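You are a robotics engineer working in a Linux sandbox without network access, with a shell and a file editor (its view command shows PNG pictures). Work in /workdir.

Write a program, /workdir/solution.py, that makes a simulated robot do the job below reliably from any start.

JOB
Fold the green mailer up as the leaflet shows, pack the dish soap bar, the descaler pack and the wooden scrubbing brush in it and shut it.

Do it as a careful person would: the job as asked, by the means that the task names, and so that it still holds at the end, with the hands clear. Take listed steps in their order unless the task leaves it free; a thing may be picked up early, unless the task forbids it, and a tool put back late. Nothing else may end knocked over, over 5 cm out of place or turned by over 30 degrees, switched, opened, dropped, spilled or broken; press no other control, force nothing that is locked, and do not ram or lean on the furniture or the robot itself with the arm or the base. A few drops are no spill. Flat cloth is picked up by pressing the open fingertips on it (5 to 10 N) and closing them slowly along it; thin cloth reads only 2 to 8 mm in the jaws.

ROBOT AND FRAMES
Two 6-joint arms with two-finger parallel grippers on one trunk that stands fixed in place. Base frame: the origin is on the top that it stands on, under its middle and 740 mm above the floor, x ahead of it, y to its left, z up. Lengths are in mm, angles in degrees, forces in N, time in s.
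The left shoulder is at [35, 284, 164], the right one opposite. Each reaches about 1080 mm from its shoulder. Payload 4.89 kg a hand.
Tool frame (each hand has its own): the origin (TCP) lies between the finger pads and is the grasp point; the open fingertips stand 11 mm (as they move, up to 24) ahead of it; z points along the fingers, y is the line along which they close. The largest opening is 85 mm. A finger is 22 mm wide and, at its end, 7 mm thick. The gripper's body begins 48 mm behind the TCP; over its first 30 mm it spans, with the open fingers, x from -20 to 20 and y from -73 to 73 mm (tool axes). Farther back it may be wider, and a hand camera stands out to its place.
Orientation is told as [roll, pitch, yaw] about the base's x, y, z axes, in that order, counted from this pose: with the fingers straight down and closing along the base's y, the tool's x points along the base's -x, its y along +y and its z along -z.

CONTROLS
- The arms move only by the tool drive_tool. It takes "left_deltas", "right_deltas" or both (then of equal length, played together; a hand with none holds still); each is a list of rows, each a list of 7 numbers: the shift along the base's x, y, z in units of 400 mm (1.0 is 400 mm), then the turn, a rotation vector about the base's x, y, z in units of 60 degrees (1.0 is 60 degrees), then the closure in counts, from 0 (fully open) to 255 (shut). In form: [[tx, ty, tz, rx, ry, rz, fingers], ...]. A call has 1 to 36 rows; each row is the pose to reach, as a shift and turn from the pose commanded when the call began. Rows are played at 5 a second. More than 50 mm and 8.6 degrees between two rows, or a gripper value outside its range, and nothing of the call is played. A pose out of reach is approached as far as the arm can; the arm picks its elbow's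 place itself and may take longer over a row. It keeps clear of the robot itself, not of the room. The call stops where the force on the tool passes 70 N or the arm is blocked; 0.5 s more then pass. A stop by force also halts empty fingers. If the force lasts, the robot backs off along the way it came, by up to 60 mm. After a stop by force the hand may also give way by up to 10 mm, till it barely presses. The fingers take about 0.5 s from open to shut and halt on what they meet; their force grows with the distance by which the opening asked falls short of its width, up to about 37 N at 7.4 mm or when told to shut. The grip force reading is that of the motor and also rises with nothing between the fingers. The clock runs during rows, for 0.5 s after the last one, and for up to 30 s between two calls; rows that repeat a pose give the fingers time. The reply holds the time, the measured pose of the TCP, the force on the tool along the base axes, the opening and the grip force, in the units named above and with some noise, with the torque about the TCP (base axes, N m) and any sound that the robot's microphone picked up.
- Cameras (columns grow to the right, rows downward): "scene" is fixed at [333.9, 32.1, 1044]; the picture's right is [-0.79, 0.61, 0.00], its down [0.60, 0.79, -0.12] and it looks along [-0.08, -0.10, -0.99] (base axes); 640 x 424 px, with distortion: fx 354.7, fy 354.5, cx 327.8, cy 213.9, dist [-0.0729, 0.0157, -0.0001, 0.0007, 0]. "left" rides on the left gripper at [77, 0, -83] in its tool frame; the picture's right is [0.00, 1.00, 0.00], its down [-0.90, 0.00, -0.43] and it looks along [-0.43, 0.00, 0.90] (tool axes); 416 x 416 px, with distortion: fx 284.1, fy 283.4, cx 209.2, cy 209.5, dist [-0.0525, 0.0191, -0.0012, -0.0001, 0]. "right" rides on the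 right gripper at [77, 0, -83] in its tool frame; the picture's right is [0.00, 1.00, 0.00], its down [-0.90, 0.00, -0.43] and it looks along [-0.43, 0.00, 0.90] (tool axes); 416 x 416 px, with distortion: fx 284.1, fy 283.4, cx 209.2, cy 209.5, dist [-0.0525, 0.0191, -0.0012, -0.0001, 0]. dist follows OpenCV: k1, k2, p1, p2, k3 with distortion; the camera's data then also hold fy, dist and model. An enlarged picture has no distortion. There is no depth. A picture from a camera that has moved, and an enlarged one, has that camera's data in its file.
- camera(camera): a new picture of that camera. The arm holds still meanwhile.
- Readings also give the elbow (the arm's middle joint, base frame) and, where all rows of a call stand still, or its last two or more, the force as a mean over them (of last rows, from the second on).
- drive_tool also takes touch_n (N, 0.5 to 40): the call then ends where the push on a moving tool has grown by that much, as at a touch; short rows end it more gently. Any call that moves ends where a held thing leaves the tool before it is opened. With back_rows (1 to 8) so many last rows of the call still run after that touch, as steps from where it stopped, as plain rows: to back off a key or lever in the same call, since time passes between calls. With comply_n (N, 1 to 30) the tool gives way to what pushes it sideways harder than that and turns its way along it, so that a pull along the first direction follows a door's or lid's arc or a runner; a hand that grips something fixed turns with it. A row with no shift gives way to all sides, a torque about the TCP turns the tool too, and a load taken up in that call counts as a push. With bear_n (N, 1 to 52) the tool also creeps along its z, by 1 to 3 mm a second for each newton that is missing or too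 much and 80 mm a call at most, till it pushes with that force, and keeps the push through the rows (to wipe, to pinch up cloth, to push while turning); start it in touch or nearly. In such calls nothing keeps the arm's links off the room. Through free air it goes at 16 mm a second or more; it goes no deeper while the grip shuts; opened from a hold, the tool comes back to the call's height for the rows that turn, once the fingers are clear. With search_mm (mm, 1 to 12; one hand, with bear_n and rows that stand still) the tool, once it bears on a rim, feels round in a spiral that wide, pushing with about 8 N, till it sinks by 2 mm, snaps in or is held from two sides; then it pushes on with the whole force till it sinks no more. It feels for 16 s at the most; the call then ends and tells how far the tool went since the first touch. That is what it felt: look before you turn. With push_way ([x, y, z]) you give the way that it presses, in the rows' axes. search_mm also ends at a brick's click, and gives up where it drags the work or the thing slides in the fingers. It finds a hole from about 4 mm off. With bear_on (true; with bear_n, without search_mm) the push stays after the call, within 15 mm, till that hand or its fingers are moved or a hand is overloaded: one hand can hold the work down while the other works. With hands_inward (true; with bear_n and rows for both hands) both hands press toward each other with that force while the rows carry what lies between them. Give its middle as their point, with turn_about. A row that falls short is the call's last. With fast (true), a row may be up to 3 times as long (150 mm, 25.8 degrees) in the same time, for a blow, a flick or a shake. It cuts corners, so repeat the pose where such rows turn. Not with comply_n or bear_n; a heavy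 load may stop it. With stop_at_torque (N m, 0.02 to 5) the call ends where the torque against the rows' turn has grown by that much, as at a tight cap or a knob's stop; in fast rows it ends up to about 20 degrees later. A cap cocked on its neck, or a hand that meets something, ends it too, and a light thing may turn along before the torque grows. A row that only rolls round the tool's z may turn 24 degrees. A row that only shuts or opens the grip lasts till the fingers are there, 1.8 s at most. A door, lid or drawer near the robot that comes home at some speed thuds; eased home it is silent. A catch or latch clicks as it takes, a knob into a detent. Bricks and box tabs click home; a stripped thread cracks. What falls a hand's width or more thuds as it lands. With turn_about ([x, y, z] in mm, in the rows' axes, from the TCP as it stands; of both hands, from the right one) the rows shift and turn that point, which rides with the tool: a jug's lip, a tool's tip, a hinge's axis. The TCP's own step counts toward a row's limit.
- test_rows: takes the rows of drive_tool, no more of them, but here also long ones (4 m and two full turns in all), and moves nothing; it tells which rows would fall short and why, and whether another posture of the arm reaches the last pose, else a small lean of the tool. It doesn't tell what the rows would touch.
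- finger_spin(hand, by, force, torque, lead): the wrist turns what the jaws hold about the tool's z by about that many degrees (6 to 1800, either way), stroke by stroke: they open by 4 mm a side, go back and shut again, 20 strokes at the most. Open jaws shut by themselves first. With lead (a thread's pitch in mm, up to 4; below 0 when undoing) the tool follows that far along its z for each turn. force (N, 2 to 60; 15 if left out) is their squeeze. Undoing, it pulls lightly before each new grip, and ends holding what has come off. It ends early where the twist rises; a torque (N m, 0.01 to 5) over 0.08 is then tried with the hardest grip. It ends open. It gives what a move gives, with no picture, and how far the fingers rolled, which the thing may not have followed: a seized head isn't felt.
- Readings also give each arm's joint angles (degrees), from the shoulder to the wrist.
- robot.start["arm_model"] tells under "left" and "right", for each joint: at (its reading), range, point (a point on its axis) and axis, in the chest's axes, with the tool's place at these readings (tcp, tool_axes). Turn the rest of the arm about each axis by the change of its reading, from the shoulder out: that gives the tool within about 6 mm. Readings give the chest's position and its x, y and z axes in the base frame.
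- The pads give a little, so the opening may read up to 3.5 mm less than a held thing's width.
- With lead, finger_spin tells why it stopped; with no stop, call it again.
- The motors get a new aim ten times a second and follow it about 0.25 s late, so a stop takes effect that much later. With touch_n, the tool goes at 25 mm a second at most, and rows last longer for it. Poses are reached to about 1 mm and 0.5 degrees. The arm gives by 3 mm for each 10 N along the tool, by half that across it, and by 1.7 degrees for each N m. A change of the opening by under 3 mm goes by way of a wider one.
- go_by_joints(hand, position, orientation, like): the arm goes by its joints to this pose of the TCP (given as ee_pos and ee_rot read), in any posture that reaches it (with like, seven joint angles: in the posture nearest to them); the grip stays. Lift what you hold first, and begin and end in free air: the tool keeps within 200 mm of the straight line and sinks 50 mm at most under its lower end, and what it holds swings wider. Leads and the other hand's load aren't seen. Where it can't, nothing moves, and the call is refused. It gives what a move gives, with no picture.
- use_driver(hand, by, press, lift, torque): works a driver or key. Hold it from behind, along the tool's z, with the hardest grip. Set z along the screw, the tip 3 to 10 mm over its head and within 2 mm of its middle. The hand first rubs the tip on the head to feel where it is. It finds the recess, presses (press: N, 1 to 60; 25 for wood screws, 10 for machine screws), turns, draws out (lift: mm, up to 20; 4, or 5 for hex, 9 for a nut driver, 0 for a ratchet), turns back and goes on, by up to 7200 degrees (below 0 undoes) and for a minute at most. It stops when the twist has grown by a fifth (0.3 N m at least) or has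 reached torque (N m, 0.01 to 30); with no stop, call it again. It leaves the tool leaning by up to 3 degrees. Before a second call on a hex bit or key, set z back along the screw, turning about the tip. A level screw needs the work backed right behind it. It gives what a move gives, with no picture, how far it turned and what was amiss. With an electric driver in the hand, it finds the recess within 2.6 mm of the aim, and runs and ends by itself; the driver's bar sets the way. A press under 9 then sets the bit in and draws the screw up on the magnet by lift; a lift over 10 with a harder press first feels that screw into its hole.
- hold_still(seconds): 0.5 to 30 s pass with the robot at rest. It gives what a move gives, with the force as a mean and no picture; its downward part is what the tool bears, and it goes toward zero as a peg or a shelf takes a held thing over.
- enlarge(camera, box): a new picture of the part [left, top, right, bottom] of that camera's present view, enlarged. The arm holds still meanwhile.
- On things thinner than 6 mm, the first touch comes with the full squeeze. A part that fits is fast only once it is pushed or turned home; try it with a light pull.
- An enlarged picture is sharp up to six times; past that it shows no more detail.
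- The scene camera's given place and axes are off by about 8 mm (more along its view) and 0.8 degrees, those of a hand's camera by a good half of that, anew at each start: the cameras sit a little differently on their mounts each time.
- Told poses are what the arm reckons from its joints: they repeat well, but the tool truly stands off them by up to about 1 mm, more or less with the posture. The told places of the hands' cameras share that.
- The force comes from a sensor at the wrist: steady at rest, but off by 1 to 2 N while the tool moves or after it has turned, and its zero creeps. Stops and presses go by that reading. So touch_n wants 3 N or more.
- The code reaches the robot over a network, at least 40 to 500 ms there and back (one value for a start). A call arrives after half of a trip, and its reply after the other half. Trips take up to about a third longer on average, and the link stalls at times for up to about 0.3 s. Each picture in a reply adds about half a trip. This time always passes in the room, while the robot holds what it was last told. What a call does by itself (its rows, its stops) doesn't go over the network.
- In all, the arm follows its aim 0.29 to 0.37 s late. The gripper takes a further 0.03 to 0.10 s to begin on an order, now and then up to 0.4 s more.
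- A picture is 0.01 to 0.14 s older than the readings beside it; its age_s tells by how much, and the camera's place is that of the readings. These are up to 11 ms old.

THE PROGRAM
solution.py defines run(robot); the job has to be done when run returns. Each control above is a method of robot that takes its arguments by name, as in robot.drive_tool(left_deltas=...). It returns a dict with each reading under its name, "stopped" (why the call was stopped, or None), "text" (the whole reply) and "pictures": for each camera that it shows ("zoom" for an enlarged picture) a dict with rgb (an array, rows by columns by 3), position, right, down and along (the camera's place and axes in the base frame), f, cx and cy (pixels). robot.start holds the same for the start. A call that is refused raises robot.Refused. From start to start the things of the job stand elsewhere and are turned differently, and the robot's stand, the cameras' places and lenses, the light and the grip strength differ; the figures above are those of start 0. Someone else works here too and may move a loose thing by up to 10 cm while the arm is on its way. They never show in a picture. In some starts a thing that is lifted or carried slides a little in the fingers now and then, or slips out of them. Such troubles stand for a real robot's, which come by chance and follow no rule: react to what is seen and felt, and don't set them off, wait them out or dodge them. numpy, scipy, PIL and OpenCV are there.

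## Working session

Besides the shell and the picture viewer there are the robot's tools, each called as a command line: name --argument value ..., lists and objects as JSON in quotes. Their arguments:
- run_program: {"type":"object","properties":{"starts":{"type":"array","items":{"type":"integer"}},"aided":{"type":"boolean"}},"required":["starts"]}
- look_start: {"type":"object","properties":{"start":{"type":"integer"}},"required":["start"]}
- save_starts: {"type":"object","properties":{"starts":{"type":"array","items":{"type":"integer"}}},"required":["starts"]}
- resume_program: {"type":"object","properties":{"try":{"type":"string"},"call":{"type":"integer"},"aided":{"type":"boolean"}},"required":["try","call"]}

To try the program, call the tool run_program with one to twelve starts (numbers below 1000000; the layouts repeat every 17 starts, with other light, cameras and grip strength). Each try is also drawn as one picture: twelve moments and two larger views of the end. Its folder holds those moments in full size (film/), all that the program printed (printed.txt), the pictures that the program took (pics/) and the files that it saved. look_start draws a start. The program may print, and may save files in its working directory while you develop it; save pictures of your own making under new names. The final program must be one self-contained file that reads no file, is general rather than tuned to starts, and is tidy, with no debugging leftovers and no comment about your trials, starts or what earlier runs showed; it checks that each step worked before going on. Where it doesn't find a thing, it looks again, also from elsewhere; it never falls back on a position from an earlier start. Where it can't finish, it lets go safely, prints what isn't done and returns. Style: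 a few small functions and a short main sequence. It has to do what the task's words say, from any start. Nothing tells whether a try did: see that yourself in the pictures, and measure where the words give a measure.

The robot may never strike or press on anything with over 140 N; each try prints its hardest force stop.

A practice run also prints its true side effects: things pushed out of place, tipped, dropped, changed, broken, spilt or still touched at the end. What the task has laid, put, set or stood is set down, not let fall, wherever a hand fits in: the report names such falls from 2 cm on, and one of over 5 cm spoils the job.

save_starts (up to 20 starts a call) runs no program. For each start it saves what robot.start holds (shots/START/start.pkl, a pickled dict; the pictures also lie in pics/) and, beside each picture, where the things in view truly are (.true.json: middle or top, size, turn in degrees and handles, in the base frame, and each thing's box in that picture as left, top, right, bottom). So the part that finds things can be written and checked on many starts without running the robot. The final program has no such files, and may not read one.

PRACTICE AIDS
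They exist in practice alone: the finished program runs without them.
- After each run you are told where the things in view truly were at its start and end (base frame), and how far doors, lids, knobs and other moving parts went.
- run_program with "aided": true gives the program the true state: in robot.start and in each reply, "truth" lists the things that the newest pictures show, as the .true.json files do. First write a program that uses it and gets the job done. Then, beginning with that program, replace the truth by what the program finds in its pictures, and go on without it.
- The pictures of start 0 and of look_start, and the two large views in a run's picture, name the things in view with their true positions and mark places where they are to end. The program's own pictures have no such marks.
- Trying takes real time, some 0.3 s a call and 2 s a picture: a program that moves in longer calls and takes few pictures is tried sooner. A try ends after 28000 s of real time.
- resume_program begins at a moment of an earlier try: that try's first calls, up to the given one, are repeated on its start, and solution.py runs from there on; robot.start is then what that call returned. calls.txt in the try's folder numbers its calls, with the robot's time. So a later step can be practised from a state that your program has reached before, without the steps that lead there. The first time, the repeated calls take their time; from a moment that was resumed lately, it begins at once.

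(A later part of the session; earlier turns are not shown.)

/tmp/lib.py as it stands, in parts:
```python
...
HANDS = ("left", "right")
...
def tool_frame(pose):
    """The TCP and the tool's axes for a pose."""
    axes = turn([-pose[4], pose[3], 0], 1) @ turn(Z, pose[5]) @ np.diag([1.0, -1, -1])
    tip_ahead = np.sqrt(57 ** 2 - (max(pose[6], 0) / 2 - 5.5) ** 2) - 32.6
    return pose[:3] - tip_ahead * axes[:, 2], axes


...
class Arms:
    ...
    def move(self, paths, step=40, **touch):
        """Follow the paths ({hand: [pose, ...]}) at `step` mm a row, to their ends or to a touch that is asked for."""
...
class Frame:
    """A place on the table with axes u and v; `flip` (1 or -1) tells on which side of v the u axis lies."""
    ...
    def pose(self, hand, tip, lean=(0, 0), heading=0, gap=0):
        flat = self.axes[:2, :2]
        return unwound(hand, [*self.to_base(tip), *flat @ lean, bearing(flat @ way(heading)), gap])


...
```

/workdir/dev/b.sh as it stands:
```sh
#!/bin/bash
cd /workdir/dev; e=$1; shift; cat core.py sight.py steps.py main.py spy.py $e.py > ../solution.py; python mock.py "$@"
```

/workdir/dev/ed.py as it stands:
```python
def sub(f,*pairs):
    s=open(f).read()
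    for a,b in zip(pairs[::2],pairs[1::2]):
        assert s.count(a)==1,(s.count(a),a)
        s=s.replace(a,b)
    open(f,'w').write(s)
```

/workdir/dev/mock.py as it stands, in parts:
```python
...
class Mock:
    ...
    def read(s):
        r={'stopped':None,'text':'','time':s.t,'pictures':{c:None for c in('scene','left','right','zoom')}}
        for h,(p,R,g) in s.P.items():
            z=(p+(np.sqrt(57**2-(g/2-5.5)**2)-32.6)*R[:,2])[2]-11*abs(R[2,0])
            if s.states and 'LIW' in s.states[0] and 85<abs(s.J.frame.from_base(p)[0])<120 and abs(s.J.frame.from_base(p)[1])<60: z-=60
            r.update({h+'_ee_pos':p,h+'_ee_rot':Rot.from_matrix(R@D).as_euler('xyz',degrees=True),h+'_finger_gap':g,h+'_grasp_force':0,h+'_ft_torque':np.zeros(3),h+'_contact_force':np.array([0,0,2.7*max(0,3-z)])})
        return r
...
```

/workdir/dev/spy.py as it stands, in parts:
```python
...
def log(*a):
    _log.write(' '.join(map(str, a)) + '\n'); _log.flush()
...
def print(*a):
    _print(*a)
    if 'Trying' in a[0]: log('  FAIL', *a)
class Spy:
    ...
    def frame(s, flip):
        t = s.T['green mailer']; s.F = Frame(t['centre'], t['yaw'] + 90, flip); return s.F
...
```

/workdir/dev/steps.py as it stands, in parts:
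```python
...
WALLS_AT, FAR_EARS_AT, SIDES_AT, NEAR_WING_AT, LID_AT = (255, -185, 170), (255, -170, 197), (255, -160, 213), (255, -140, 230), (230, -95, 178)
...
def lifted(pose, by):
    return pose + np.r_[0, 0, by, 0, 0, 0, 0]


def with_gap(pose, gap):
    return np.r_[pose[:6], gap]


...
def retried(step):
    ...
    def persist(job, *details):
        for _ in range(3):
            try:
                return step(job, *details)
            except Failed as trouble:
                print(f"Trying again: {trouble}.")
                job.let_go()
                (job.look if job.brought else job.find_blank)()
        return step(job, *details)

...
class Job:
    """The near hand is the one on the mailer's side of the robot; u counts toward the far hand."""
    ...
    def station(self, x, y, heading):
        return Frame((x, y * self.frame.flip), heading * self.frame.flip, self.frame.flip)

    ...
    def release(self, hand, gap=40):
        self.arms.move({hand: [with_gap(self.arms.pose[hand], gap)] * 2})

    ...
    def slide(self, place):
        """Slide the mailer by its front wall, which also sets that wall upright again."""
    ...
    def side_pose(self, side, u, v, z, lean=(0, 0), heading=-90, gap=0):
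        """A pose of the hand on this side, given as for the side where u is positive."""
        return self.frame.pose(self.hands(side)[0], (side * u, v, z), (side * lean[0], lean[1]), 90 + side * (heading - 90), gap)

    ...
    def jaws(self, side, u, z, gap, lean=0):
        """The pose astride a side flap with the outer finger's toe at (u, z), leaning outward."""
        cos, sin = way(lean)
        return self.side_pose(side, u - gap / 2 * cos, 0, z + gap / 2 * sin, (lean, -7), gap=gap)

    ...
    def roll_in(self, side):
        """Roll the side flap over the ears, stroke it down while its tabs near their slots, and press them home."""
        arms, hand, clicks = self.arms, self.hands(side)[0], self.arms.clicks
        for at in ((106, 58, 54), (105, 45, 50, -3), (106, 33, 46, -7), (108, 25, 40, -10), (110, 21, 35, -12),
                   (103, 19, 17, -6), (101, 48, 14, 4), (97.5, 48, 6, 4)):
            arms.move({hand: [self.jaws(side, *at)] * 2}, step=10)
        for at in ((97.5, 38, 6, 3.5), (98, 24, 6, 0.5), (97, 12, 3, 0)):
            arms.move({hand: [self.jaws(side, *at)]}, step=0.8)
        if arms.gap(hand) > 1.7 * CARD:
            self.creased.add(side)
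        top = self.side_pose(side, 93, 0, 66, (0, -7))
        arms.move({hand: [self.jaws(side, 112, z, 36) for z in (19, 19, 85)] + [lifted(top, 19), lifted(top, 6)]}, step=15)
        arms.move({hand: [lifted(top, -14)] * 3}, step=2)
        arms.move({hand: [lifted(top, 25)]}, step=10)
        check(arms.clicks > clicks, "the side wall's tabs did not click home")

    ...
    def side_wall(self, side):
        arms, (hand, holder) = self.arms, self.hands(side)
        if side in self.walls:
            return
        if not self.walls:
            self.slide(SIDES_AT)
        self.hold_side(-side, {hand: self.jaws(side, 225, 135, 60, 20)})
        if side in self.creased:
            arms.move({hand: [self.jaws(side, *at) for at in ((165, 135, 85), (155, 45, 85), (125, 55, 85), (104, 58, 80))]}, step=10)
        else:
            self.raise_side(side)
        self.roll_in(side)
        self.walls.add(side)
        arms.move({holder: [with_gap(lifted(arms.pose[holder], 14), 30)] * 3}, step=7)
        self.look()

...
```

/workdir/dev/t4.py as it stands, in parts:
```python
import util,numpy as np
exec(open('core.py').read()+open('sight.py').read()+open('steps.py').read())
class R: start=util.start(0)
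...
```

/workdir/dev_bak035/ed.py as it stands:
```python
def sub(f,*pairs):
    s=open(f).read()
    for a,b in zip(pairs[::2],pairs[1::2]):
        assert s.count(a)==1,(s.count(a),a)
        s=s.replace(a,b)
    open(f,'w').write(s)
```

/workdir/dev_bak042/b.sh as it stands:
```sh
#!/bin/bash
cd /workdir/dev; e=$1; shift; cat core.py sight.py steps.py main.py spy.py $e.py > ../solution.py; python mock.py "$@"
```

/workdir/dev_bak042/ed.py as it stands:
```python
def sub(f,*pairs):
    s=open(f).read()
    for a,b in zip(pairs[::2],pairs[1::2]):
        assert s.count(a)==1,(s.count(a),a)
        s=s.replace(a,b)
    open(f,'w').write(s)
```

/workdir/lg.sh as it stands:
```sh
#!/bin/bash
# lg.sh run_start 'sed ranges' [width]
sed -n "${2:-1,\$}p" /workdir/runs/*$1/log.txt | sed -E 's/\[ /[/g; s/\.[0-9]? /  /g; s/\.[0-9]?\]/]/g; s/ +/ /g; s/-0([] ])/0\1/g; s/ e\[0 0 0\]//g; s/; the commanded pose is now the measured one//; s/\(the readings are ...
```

```bash
cd /workdir; cat > roll.py <<'E'
import sys,glob,re
for d in sorted(glob.glob(f'/workdir/runs/*{sys.argv[1]}*')):
    L=open(d+'/log.txt').read().split('\n'); S={}; o=[]
    for l in L:
        for k,v in re.findall(r'\b([LR](?:IW|WT|OW))(-?\d+)',l): S[k]=int(v); s=k[0] if k[1:]!='OW' else s if 's' in dir() else 'L'
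        if ' roll_in' in l:
            m=[x for x in re.findall(r'([LR]) (?:e\[([^\]]*)\] g([\d.]+) )?F\[([^\]]*)\]',l)]
            if not o: h=[x[0] for x in m if x[1]][0]
            x=[x for x in m if x[0]==h][0]; F=[round(float(a)) for a in x[3].split()]
            o.append(f"{S.get(s+'WT')}/{S.get(s+'IW')} g{float(x[2]):.0f} {F[0]},{F[2]}"+'!'*l.count('click'))
        elif o: print(d.split('start')[1],' | '.join(o[-int(sys.argv[2]):-1])); o=[]
E
python roll.py 042_ 9; sed -n '93,104p' runs/042_start30001/calls.txt | cut -c1-100
```

```text
13612 70/104 g18 -4,-2 | 70/94 g14 -4,-3 | 70/100 g12 -5,-2 | 73/100 g12 -5,27 | 81/100 g10 -5,22!! | 81/100 g10 -5,26 | 81/100 g0 -3,-3 | 89/90 g0 16,24
13612 70/108 g17 4,4 | 70/104 g14 0,2 | 70/104 g11 -4,4 | 70/108 g10 6,15 | 81/100 g10 6,25!! | 81/100 g10 10,39 | 81/100 g0 4,5 | 90/90 g0 12,42
1702 79/90 g16 -4,1 | 79/90 g15 -3,-9 | 71/104 g12 -7,-7 | 71/104 g12 -11,-1 | 80/100 g10 -11,13!! | 80/100 g10 -10,21 | 80/100 g0 -3,-4 | 95/85 g0 11,30
1702 72/101 g18 -5,-2 | 72/101 g14 -4,-5 | 72/105 g11 1,-1 | 69/105 g11 4,20 | 69/105 g12 4,27 | 83/97 g10 5,27!! | 83/97 g0 -3,-4 | 94/86 g0 1,28
2229 79/90 g15 -2,3 | 79/90 g15 -3,0 | 76/94 g14 -4,3 | 73/98 g14 -10,7 | 73/98 g14 -4,41 | 69/107 g12 -7,18 | 81/98 g0 0,3!! | 94/86 g0 12,30
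2229 76/103 g18 -2,-4 | 80/99 g14 -2,-4!! | 80/99 g10 1,-2 | 80/99 g10 5,17 | 80/99 g10 3,15 | 80/99 g10 7,26 | 80/99 g0 -2,-4 | 94/86 g0 4,30
30001 72/100 g20 -4,0 | 72/103 g15 -2,-1 | 72/103 g11 -4,0 | 72/103 g11 -4,23 | 72/103 g12 -1,32 | 82/98 g10 -1,32!! | 82/98 g0 1,-1 | 95/85 g0 17,22
30001 72/102 g18 -5,1 | 72/102 g15 -6,-2 | 72/102 g12 -10,-1 | 72/104 g12 -3,9 | 69/106 g12 4,31 | 82/99 g10 3,29!! | 82/99 g0 -2,0 | 94/86 g0 7,34
30003 72/98 g20 -10,9 | 79/88 g15 -4,3 | 79/92 g14 -4,5 | 75/95 g14 -6,15 | 75/95 g14 -4,43 | 82/98 g10 -9,24!! | 82/98 g0 -4,5 | 95/85 g0 12,28
30003 80/100 g18 2,5!! | 80/100 g15 1,4 | 80/100 g10 1,4 | 82/100 g10 6,25 | 82/100 g10 6,23 | 82/100 g10 4,29 | 82/97 g0 1,4 | 94/86 g0 8,39
30006 71/102 g18 0,0 | 71/102 g15 1,-2 | 71/102 g11 0,0 | 71/102 g12 0,18 | 71/102 g13 5,22 | 82/99 g10 2,20!! | 82/99 g0 1,-1 | 94/87 g0 4,38
30006 72/102 g18 1,-4 | 72/106 g14 5,-6 | 72/106 g11 4,-4 | 72/106 g11 5,10 | 72/106 g12 5,13 | 80/100 g10 6,14!! | 80/100 g0 4,-5 | 94/87 g0 8,28
30008 72/99 g20 -8,6 | 72/94 g15 -5,0 | 72/97 g13 -7,2 | 72/100 g13 -8,13 | 72/104 g12 -6,26 | 81/99 g10 -9,23!! | 81/99 g0 -4,3 | 95/85 g0 11,27
30008 72/104 g15 -4,-8 | 72/104 g14 -3,-9 | 72/104 g11 -5,-6 | 72/104 g11 -1,10 | 72/104 g12 -5,11 | 81/100 g10 1,15!! | 81/100 g0 -3,-9 | 94/86 g0 2,23
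30011 71/101 g19 -11,6 | 74/86 g15 -6,-4 | 74/94 g12 -8,-2 | 74/94 g12 -7,27 | 78/94 g13 -5,54 | 78/94 g15 -1,60 | 59/56 g0 -3,-4 | 43/77 g0 2,38
30011 69/110 g17 -6,-2 | 69/94 g15 -2,-6 | 73/100 g12 -5,-5 | 73/100 g12 -4,19 | 73/100 g12 -2,35 | 86/95 g10 -3,37!! | 86/95 g0 -3,-4 | 90/89 g0 14,23
30011 70/106 g17 2,1 | 70/106 g14 3,1 | 70/109 g10 -2,1 | 70/109 g10 4,22 | 70/109 g10 8,32 | 82/99 g10 8,42!! | 82/99 g0 3,2 | 92/88 g0 9,39
30012 79/90 g15 -4,2 | 79/90 g15 -3,0 | 79/90 g14 -3,2 | 74/96 g14 -9,6 | 74/96 g15 -4,33 | 74/99 g15 0,31 | 80/99 g0 -1,2!! | 95/86 g0 14,28
30012 72/100 g19 -6,4 | 72/102 g14 -4,1 | 72/104 g11 -3,1 | 70/104 g11 1,19 | 70/104 g12 -2,21 | 82/98 g10 2,24!! | 82/98 g0 -4,1 | 94/86 g0 2,35
5114 75/100 g14 -1,0 | 75/100 g14 -1,-1 | 71/102 g12 -2,-1 | 71/102 g12 -5,15 | 71/102 g13 0,23 | 82/98 g10 -2,19!! | 82/98 g0 1,0 | 95/86 g0 17,26
5114 73/100 g20 -7,-1 | 73/103 g15 -4,-2 | 73/103 g11 -4,0 | 70/103 g11 -2,17 | 70/103 g12 -1,21 | 82/98 g10 -3,16!! | 82/98 g0 -4,-1 | 94/87 g0 2,34
93 289.6 s drive_tool
94 290.7 s drive_tool
95 292.5 s drive_tool
96 294.9 s drive_tool
97 296.2 s drive_tool
98 299.6 s drive_tool
99 303.9 s drive_tool
100 307.8 s drive_tool
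101 310.5 s drive_tool
102 313.6 s drive_tool
103 315.2 s drive_tool
104 317.4 s drive_tool
```

```bash
cd /workdir/dev; for r in 042_start30011 042_start30001 042_start2229 042_start30012; do sed -n '/== 6/,/roll_in/p' ../runs/$r/log.txt | grep SEE | head -1; done; python - <<'E'
from ed import sub
sub('steps.py','''(103, 19, 17, -6), (101, 48, 14, 4), (97.5, 48, 6, 4)):''','''(103, 19, 17, -6), (101, 32, 14, 4), (97, 32, 6, 4)):''',
'''((97.5, 38, 6, 3.5), (98, 24, 6, 0.5), (97, 12, 3, 0)):
            arms.move({hand: [self.jaws(side, *at)]}, step=0.8)''','''((97, 26, 6, 3.5), (98, 19, 6, 0.5), (97, 12, 3, 0)):
            arms.move({hand: [self.jaws(side, *at)]}, step=0.5)''',
'''        arms.move({hand: [lifted(top, -14)] * 3}, step=2)
''','''        top = self.side_pose(side, 91, 0, 66, (0, -7))
        arms.move({hand: [lifted(top, -10 if arms.clicks > clicks else -14)] * 3}, step=2)
''',
'''        arms.move({holder: [with_gap(lifted(arms.pose[holder], 14), 30)] * 3}, step=7)
''','''        arms.move({holder: [lifted(arms.pose[holder], 13)]}, step=7)
        self.release(holder, 30)
''')
E
cat > f7.py <<'E'
def run(robot):
    robot = Spy(robot); J = robot.J = Job(robot); A = robot.arms = J.arms; J.height = 250
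    J.frame = robot.F = Frame(FR[:2], FR[2], 1)
    A.pose['right'] = J.jaws(-1, 109, 76, 58); A.pose['left'] = J.side_pose(1, 95, 34, -4, (0, -22))
    for h in HANDS: A.aim[h] = tool_frame(A.pose[h])
    J.roll_in(-1)
    A.move({'left': [lifted(A.pose['left'], 13)]}, step=7); J.release('left', 30)
    A.move({'left': [lifted(A.pose['left'], 30)]})
E
grep -n raise_side ../runs/042_start30011/log.txt | sed -n '10,12p' | cut -c1-60;  grep -n raise_side ../runs/042_start2229/log.txt | sed -n '10,12p' | cut -c1-60
```

```text
  SEE mailer 0,141 [ 253,3 -161,5] 213,0 err [ 0,8 -1,4] -0,0 
  SEE mailer 0,142 [ 254,  -160,2] 212,9 err [-1,2 -0,4] -0,1 
  SEE mailer 0,143 [253,7 160, ] -212,7 err [-1,5 -0,6] 0,3 
  SEE mailer 0,139 [ 254,3 -160,2] 213,6 err [ 1,2 -0,4] 0,6 
100:#86 t283 raise_side<side_wall L F[ 5.4 5.1 28.4] R e[-0.
101:#87 t287 raise_side<side_wall L F[ 4.5 4.6 28.4] R e[-0.
159:#139 t428 raise_side<side_wall L F[3.5 4.1 0.3] R e[-2.1
101:#87 t290 raise_side<side_wall L e[0.2 0.4 0.7] g58.0 F[-
102:#88 t293 raise_side<side_wall L e[-0. 0.1 0.9] g58.0 F[-
128:#111 t349 raise_side<side_wall L e[-1.1 -0.8 8.1] g9.5 F
```

```bash
cd /workdir/dev; cat core.py sight.py steps.py main.py spy.py f7.py > ../solution.py; echo "FR = (253.3, -161.5, 213.0)" >> ../solution.py; sed -n '86,88p' ../runs/042_start30011/calls.txt
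```

```text
86 283.4 s drive_tool
87 286.7 s drive_tool
88 288.1 s drive_tool
```

resume_program --try "042_start30011" --call 87 --aided true

```text
start 30011: the program ran to its end; ended at 322 s after 19 calls; force stops 0; side effects: none; picture: runs/043_start30011/film.png
truly, at the start (base frame, mm): green mailer middle [179.0, -128.0, 2.0], turned 124.0 degrees; dish soap bar middle [348.0, 272.0, 18.0], turned 87.0 degrees; green mailer inside top [176.0, -130.0, 3.0], turned 124.0 degrees; descaler pack middle [205.0, 287.0, 18.0], turned 82.0 degrees; wooden scrubbing brush middle [277.0, 280.0, 19.0], turned 81.0 degrees; green mailer left front ear middle [321.0, -179.0, 2.0], turned to -0.0 degrees (shut 90.0, open 0.0); bread board middle [277.0, 280.0, 5.0], turned 84.0 degrees; green mailer front wall middle [254.0, -78.0, 2.0], turned to 0.0 degrees (shut 90.0, open 0.0)
truly, at the end (base frame, mm): green mailer middle [255.0, -162.0, 2.0], turned 122.0 degrees; dish soap bar middle [348.0, 272.0, 18.0], turned 87.0 degrees; green mailer inside top [251.0, -164.0, 3.0], turned 122.0 degrees; descaler pack middle [205.0, 287.0, 18.0], turned 82.0 degrees; wooden scrubbing brush middle [277.0, 280.0, 19.0], turned 81.0 degrees; green mailer right back ear middle [174.0, -98.0, 33.0], turned to 84.0 degrees (shut 90.0, open 0.0); green mailer left wall top middle [305.0, -243.0, 64.0], turned to 93.9 degrees (shut 90.0, open 0.0); green mailer left lid wing middle [261.0, -288.0, 123.0], turned to 0.2 degrees (shut 90.0, open 0.0); green mailer right outer wall middle [186.0, -52.0, 4.0], turned to 4.4 degrees (shut 90.0, open 0.0); green mailer right lid wing middle [145.0, -101.0, 123.0], turned to 0.9 degrees (shut 90.0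, open 0.0); green mailer left inner wall middle [303.0, -240.0, 33.0], turned to 85.4 degrees (shut 90.0, open 0.0); green mailer left outer wall middle [307.0, -246.0, 33.0], turned to 89.5 degrees (shut 90.0, open 0.0); green mailer left front ear middle [335.0, -224.0, 34.0], turned to 89.5 degrees (shut 90.0, open 0.0); green mailer back wall middle [203.0, -195.0, 33.0], turned to 86.6 degrees (shut 90.0, open 0.0); green mailer lid middle [203.0, -195.0, 122.0], turned to 5.2 degrees (shut 90.0, open 0.0); green mailer right inner wall middle [149.0, 6.0, 10.0], turned to -0.0 degrees (shut 90.0, open 0.0)
truly, parts that move: green mailer left front ear turns from 90 (shut) to 0 (open) degrees: -0 at the start, -22.3 to 160.9 on the way, 89.5 at the end; green mailer front wall turns from 90 (shut) to 0 (open) degrees: 0 at the start, 0 to 144.4 on the way, 85.6 at the end; green mailer left inner wall turns from 90 (shut) to 0 (open) degrees: 0 at the start, 0 to 109.5 on the way, 85.4 at the end; green mailer left wall top turns from 90 (shut) to 0 (open) degrees: 0 at the start, 0 to 98.2 on the way, 93.9 at the end; green mailer left outer wall turns from 90 (shut) to 0 (open) degrees: -0 at the start, -0 to 90.5 on the way, 89.5 at the end; green mailer right outer wall turns from 90 (shut) to 0 (open) degrees: -0 at the start, -0.2 to 19.2 on the way, 4.4 at the end; green mailer back wall turns from 90 (shut) to 0 (open) degrees: -0 at the start, -0.1 to 138.7 on the way, 86.6 at the end; green mailer right front ear turns from 90 (shut) to 0 (open) degrees: -0 at the start, -22.3 to 159.2 on the way, 81.5 at the end
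```

```bash
cd /workdir; ./lg.sh '043_*' '1,$' 150
```

```text
#1 roll_in L F[4 5 27] R e[0 0 1] g54 F[-4 -1 -1] | LIW15 LWT85
#2 roll_in L F[3 5 27] R e[0 0 1] g49 F[-3 -1 -1] | LIW29 LWT90
#3 roll_in L F[4 5 26] R g46 F[-3 0 -1] | FW85 LIW44 LWT94
#4 roll_in L F[4 5 4] R e[0 0 1] g40 F[-3 0 -3] | LIW54 LWT96 ['stopped in row 3 (right hand): the held thing left the tool']
#5 roll_in L e[-1 0 10] g2 F[4 5 27] R g40 F[-4 0 -1] |
#6 roll_in L F[4 4 27] R e[0 0 3] g35 F[-3 1 8] | BW87 LIW61 LWT98
#7 roll_in L F[4 5 27 ] R e[-1 0 3] g19 F[-8 2 6] | LBE92 LIW100 LWT72
#8 roll_in L F[4 5 3] R g14 F[-5 0 -5] | LBE90 LIW105 ['stopped in row 3 (right hand): the held thing left the tool']
#9 roll_in L e[-1 -1 10] g2 F[10 5 27] R g14 F[-6 -2 -5] |
#10 roll_in L F[9 5 28] R e[-2 0 0] g10 F[-9 -3 -4] | LIW109 LWT69
#11 roll_in L F[8 4 26] R e[-1 0 5] g10 F[-12 0 7] |
#12 roll_in L F[8 5 27] R e[-1 -1 7 ] g9 F[-7 2 18] | LIW99 LWT81 ['heard: click, click']
#13 roll_in L F[8 5 27] R e[-1 -1 12 ] g9 F[-7 1 29 ] |
#14 roll_in L F[8 5 26] R g0 F[-3 0 -4] |
#15 roll_in L F[7 6 27] R e[3 0 4 ] g0 F[7 0 9] | LIW86 LWT95
#16 roll_in L F[5 5 27] R e[0 0 0 ] g0 F[-3 0 -4] |
#17 L g2 F[3 6 1] R F[-3 0 -4] | mailer[254,-162,3],122,1
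#18 release L e[0 0 0 ] g30 F[3 5 0] R F[-3 0 -3] | RBE84 ROW4
#19 L g30 F[2 5 0] R F[-3 0 -4] |
```

```bash
cd /workdir/dev; python - <<'E'
from ed import sub
sub('steps.py','(lean, -7), gap=gap)','(lean, -10), gap=gap)',
'''        if not self.walls:
            self.slide(SIDES_AT)''','''        if not self.walls or np.linalg.norm(self.frame.origin - self.station(*SIDES_AT).origin) > 25:
            self.slide(SIDES_AT)''')
E
./b.sh f1 0 | grep -E "side_wall|t="; sed -n 1,200p mock.py | head -90
```

```text
0 t=670 {'hold_down:530<ears:659': (3, 'left mast'), 'ears:660': (8, 'left mast')}
   fly:451<hold_side:679<side_wall:721 l:sbox/RLW1 l:sbox/L0
   hold_side:680<side_wall:721 l:sbox/RLW0 l:sbox/L1
   raise_side:688<side_wall:725 r:wrist/TF-1
   raise_side:690<side_wall:725 r:wrist/TF-5
   side_wall:728 r:wrist/TF0
   hold_side:677<side_wall:721 r:wrist/TF-5
import sys,os,pickle,numpy as np
from scipy.spatial.transform import Rotation as Rot
sys.path.insert(0,'/workdir/dev'); import kin,util,geo
os.chdir('/tmp'); S={}; exec(compile(open('/workdir/solution.py').read(),'sol','exec'),S)
D=np.diag([-1.,1,-1])
class Mock:
    Refused=RuntimeError
    def __init__(s,st):
        s.start=st; s.t=0; s.worst={}; s.hits={}; s.states=[]; s.J=None
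        s.P={h:(np.array(st[h+'_ee_pos']),Rot.from_euler('xyz',st[h+'_ee_rot'],degrees=True).as_matrix()@D,85) for h in ('left','right')}; s.q={}
    def read(s):
        r={'stopped':None,'text':'','time':s.t,'pictures':{c:None for c in('scene','left','right','zoom')}}
        for h,(p,R,g) in s.P.items():
            z=(p+(np.sqrt(57**2-(g/2-5.5)**2)-32.6)*R[:,2])[2]-11*abs(R[2,0])
            if s.states and 'LIW' in s.states[0] and 85<abs(s.J.frame.from_base(p)[0])<120 and abs(s.J.frame.from_base(p)[1])<60: z-=60
            r.update({h+'_ee_pos':p,h+'_ee_rot':Rot.from_matrix(R@D).as_euler('xyz',degrees=True),h+'_finger_gap':g,h+'_grasp_force':0,h+'_ft_torque':np.zeros(3),h+'_contact_force':np.array([0,0,2.7*max(0,3-z)])})
        return r
    def pose(s,h):
        p,R,g=s.P[h]; up=-R[:,2]; lean=S['way'](S['bearing'](up))*np.degrees(np.arccos(np.clip(up[2],-1,1)))
        q=np.array([0,0,0,*lean,S['bearing'](S['turn']([lean[1],-lean[0],0],1)@R[:,0]),g]); q[:3]=p-S['tool_frame'](q)[0]; return q
    def drive_tool(s,**kw):
        f=sys._getframe(2); names=[]
        while f and f.f_code.co_name!='<module>':
            if f.f_code.co_name not in('move','call','fly_alone','logged','persist','dev','run'): names.append(f'{f.f_code.co_name}:{f.f_lineno}')
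            f=f.f_back
        tag='<'.join(names[:3]); H=[h for h in s.P if h+'_deltas' in kw]; P0=dict(s.P); n=len(kw[H[0]+'_deltas']); s.t+=n*.2+.8
        for i in range(n):
            for h in H:
                r=np.array(kw[h+'_deltas'][i]); p=P0[h][0]+400*r[:3]; R=Rot.from_rotvec(np.radians(60*r[3:6])).as_matrix()@P0[h][1]
                if np.linalg.norm(p-s.P[h][0])>50 or np.degrees(Rot.from_matrix(R@s.P[h][1].T).magnitude())>8.6: s.note(tag,-99,'STEP')
                s.P[h]=(p,R,85-r[6]/3); a=kin.ik(h,p,R)
                if a is None: s.note(tag,-99,h+' noik'); continue
                q=a[0]; m=np.minimum(q-kin.LO,kin.HI-q); s.note(tag,m.min()+10,f'{h} joint{m.argmin()} {q[m.argmin()]:.0f}')
                if h in s.q and abs(q-s.q[h]).max()>30: s.note(tag,-98,f'{h} jump{abs(q-s.q[h]).argmax()}')
                s.q[h]=q
            B={h:S['arm_balls'](h,s.pose(h)) for h in s.P}
            ap=lambda a,b:(S['cdist'](a[:,:3],b[:,:3])-a[:,3:]-b[:,3]).min()
            for h in H: s.note(tag,ap(B[h][0],B[h][2])-10,h+' self'); s.note(tag,ap(np.vstack(B[h][1:3]),S['MAST']),h+' mast')
            for h in H:
                for A in s.states:
                    o=geo.touch(s.J.frame,*s.P[h],A); T,bn=geo.box(A)
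                    for nm,b in (('root',B[h][0]),('fore',B[h][1]),('wrist',B[h][2][:12])):
                        d,j=T.query(s.J.frame.from_base(b[:,:3])); d=d-b[:,3]
                        if d.min()<6: o[nm+'/'+bn[j[d.argmin()]]]=d.min()
                    for k,d in o.items():
                        e=s.hits.setdefault(tag,{}); e[h[0]+':'+k]=min(e.get(h[0]+':'+k,9),int(d))
            s.note(tag,ap(*[np.vstack(B[h][:3]) for h in B]),'arms')
        return s.read()
    def note(s,tag,v,why):
        if v<s.worst.get(tag,(8,))[0]: s.worst[tag]=(round(v),why)
    def hold_still(s,seconds): s.t+=seconds; return s.read()
    def camera(s,**k): return s.read()
    enlarge=camera
_fr=S['Spy'].frame
S['Spy'].frame=lambda s,flip: s.__dict__['J'].frame if 'J' in s.__dict__ else _fr(s,flip)
if __name__=='__main__':
  for i in sys.argv[1:]:
    if i.isdigit():
        st=util.start(int(i)); st['truth']=list(util.truth(int(i)).values())
    else: st=pickle.load(open('/workdir/'+i,'rb'))
    m=Mock(st); S['run'](m); print(i,f't={m.t:.0f}',m.worst)
    for k,v in m.hits.items():
        v={a:b for a,b in v.items() if any(w in k for w in('fly','pack','let_go')) or not any(w in a for w in('pad/','heel/','knuckle/','link/'))}
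        if v: print('  ',k,' '.join(f'{a}{b}' for a,b in v.items()))
```

```bash
cd /workdir; for d in runs/0{29,30,31,32,33,34,35,42}_*; do [ -f $d/log.txt ] && ./lg.sh $(basename $d) '/== 10/,/== 13/' 400 | grep -E "held thing" | sed -E "s/^/$(basename $d) /; s/ [LR] (e\[[^]]*\] )?(g[0-9]+ )?F\[[^]]*\]//g; s/\(.*//"; done;  ./lg.sh 042_start30001 '/^#207/,/^#211/' 200;  ./lg.sh 042_start30011 '/^#214/,/^#219/' 200
```

```text
034_start2229 #198 fly<pack | brush[206,-208,19],-51,0 ['stopped in row 12 
035_start1702 #201 fly<pack | brush[236,-125,24],110,74 ['head pan, tilt: [-2.1, 64]', 'stopped in row 34 
035_start5114 #181 fly<pack | pack[362,158,18],-87,0 ['stopped in row 8 
042_start30001 #209 put<pack | ['stopped in row 2 
042_start30011 #216 fly<put | pack[204,280,18],82,0 ['stopped in row 7 
042_start5114 #186 fly<put | pack[327,109,31],-139,18 brush[288,137,19],-84,0 ['stopped in row 19 
042_start5114 #203 fly<put | pack[336,104,27],-138,32 brush[285,142,19],-86,0 ['stopped in row 3 
#207 fly<put L g36 F[-3 -2 -2] R F[0 0 0] | brush[267,120,63],64,12
#208 fly<put L e[0 1 0] g22 F[-2 -2 -2] R F[0 0 0 ] | brush[282,74,10],-5,0
#209 put<pack L e[175 -47 -17] g22 F[-2 -2 -2] R F[0 0 0] | ['stopped in row 2 (left hand): the held thing left the tool']
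#210 put<pack L g22 F[-3 -3 -2] R g50 F[0 0 0] |
 FAIL Trying again: the wooden scrubbing brush slipped out.
#211 let_go L e[1 0 0] g41 F[-3 -3 -3 ] R F[0 0 0] |
#214 pick<pack L g65 F[0 0 0] R F[0 0 0] |
#215 pick<pack L g41 F[0 0 0] R F[0 0 0] | pack[204,285,19],82,0
#216 fly<put L e[140 73 0] g28 F[0 0 0] R F[0 0 0] | pack[204,280,18],82,0 ['stopped in row 7 (left hand): the held thing left the tool']
#217 fly<put L g28 F[-2 10 2] R g49 F[0 0 0] |
#218 fly<put L g28 F[-1 10 2] R g49 F[0 0 0] |
#219 put<pack L g28 F[-2 10 2] R F[0 0 0] |
```

```bash
cd /workdir; cat > jumps.py <<'E'
import sys,glob,re,numpy as np
for d in sorted(glob.glob('/workdir/runs/0[2-9]*')):
    if d.split('/')[-1]<sys.argv[1]: continue
    try: L=open(d+'/log.txt').read().split('\n')
    except: continue
    P={}; st=-1; done=set()
    for l in L:
        w=l.split()
        if not w: continue
        if w[0]=='==' and w[1].isdigit(): st=int(w[1])
        if w[0][0]!='#': continue
        cur={10:'bar',11:'pack',12:'brush'}.get(st)
        if cur and w[2].startswith('pick'): done.add(cur)
        for k,x,y in re.findall(r'(bar|pack|brush|mailer|board)\[(-?\d+),(-?\d+)',l):
            p=np.array([int(x),int(y)])
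            if k in P and np.hypot(*(p-P[k]))>15 and (k not in done if k!='mailer' else w[2].startswith(('fly','view'))): print(d.split('/')[-1],st,w[0],w[1],w[2],k,P[k],p)
            P[k]=p
E
python jumps.py 029
```

```text
029_start0 10 #163 t494 fly<pack pack [352 -57] [228 -35]
029_start0 10 #164 t498 fly<pack pack [228 -35] [175 -20]
029_start0 10 #165 t501 pack pack [175 -20] [-21   3]
029_start0 10 #168 t513 pack pack [-20   3] [-52   4]
029_start0 11 #181 t542 pick<pack brush [279 -34] [315 -59]
029_start16 10 #162 t510 fly<pack pack [326 -26] [194 -23]
029_start16 10 #163 t512 fly<pack pack [194 -23] [175 -22]
029_start16 10 #164 t516 pack pack [175 -22] [-20   0]
029_start16 10 #167 t528 pack pack [-20   0] [-52   0]
029_start2 10 #166 t496 pack pack [176 -18] [-19   3]
029_start2 10 #169 t508 pack pack [-19   3] [-51   4]
030_start1 10 #163 t478 fly<pack pack [311 154] [281  80]
030_start1 10 #164 t481 pack pack [281  80] [-20   4]
030_start1 10 #167 t493 pack pack [-19   3] [-52   5]
030_start3 10 #164 t498 fly<pack pack [231 274] [270 132]
030_start3 10 #165 t502 fly<pack pack [270 132] [283  78]
030_start3 10 #166 t505 pack pack [283  78] [-20   3]
030_start3 10 #169 t517 pack pack [-21   3] [-51   4]
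030_start4 10 #174 t514 fly<pack pack [237 193] [282  78]
030_start4 10 #175 t517 pack pack [282  78] [-20   2]
030_start4 10 #178 t529 pack pack [-20   2] [-52   2]
030_start4 11 #190 t568 fly<pack brush [223 252] [219 218]
030_start5 10 #162 t459 fly<pack pack [263 134] [278  77]
030_start5 10 #163 t462 pack pack [278  77] [-19   3]
030_start5 10 #166 t474 pack pack [-19   2] [-51   2]
030_start9 10 #165 t487 pack pack [280  77] [-20   2]
030_start9 10 #168 t499 pack pack [-20   2] [-51   3]
031_start10 10 #164 t503 fly<pack pack [175 268] [256 132]
031_start10 10 #165 t506 fly<pack pack [256 132] [282  80]
031_start10 10 #166 t509 pack pack [282  80] [-21   4]
031_start10 10 #169 t522 pack pack [-20   4] [-49   5]
031_start11 10 #165 t489 fly<pack pack [233 162] [281  77]
031_start11 10 #166 t492 pack pack [281  77] [-20   1]
031_start11 10 #169 t505 pack pack [-20   1] [-47   3]
031_start13 10 #166 t504 fly<pack pack [282 123] [280  78]
031_start13 10 #167 t506 pack pack [280  78] [-19   4]
031_start13 10 #170 t519 pack pack [-19   3] [-48   5]
031_start14 10 #164 t490 fly<pack pack [364 148] [278  77]
031_start14 10 #165 t493 pack pack [278  77] [-19   2]
031_start14 10 #168 t505 pack pack [-20   2] [-48   3]
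031_start15 10 #165 t483 fly<pack pack [ 198 -283] [ 257 -141]
031_start15 10 #166 t487 fly<pack pack [ 257 -141] [282 -78]
031_start15 10 #167 t490 pack pack [282 -78] [-21  -1]
031_start15 10 #170 t502 pack pack [-21  -1] [-49  -2]
031_start6 10 #166 t547 fly<pack pack [204 285] [264 116]
031_start6 10 #167 t550 fly<pack pack [264 116] [281  76]
031_start6 10 #168 t553 pack pack [281  76] [-20   1]
031_start6 10 #171 t566 pack pack [-20   1] [-48   1]
031_start8 10 #163 t519 fly<pack pack [188 130] [255  93]
031_start8 10 #164 t523 fly<pack pack [255  93] [283  77]
031_start8 10 #165 t526 pack pack [283  77] [-20   0]
031_start8 10 #168 t539 pack pack [-21   0] [-48   2]
042_start13612 6 #104 t323 fly<view mailer [ 265 -167] [ 305 -122]
042_start2229 6 #105 t335 fly<view mailer [265 169] [319 135]
042_start30001 6 #105 t326 fly<view mailer [ 264 -168] [ 314 -133]
042_start30011 6 #133 t414 fly<view mailer [ 263 -170] [ 297 -127]
042_start5114 6 #104 t316 fly<view mailer [ 266 -170] [ 308 -128]
```

```bash
cd /workdir/dev; python - <<'E'
from ed import sub
sub('steps.py','''        for _ in range(3):
            try:''','''        for _ in range(5):
            try:''')
E
./b.sh f1 2 | grep -E "side_wall|t=|not"; python -c "print([(n,n%17) for n in (13612,30011,40001,40005,40006,40009,40010,40011,40012,40017)])"
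```

```text
2 t=679 {'hold_down:530<ears:659': (3, 'right mast'), 'ears:660': (8, 'right mast')}
   fly:451<hold_side:679<side_wall:721 r:sbox/RLW1 r:sbox/L0
   hold_side:680<side_wall:721 r:sbox/RLW0 r:sbox/L1
   raise_side:688<side_wall:725 l:wrist/TF-1
   raise_side:690<side_wall:725 l:wrist/TF-5
   side_wall:728 l:wrist/TF0
   hold_side:677<side_wall:721 l:wrist/TF-5
[(13612, 12), (30011, 6), (40001, 0), (40005, 4), (40006, 5), (40009, 8), (40010, 9), (40011, 10), (40012, 11), (40017, 16)]
```

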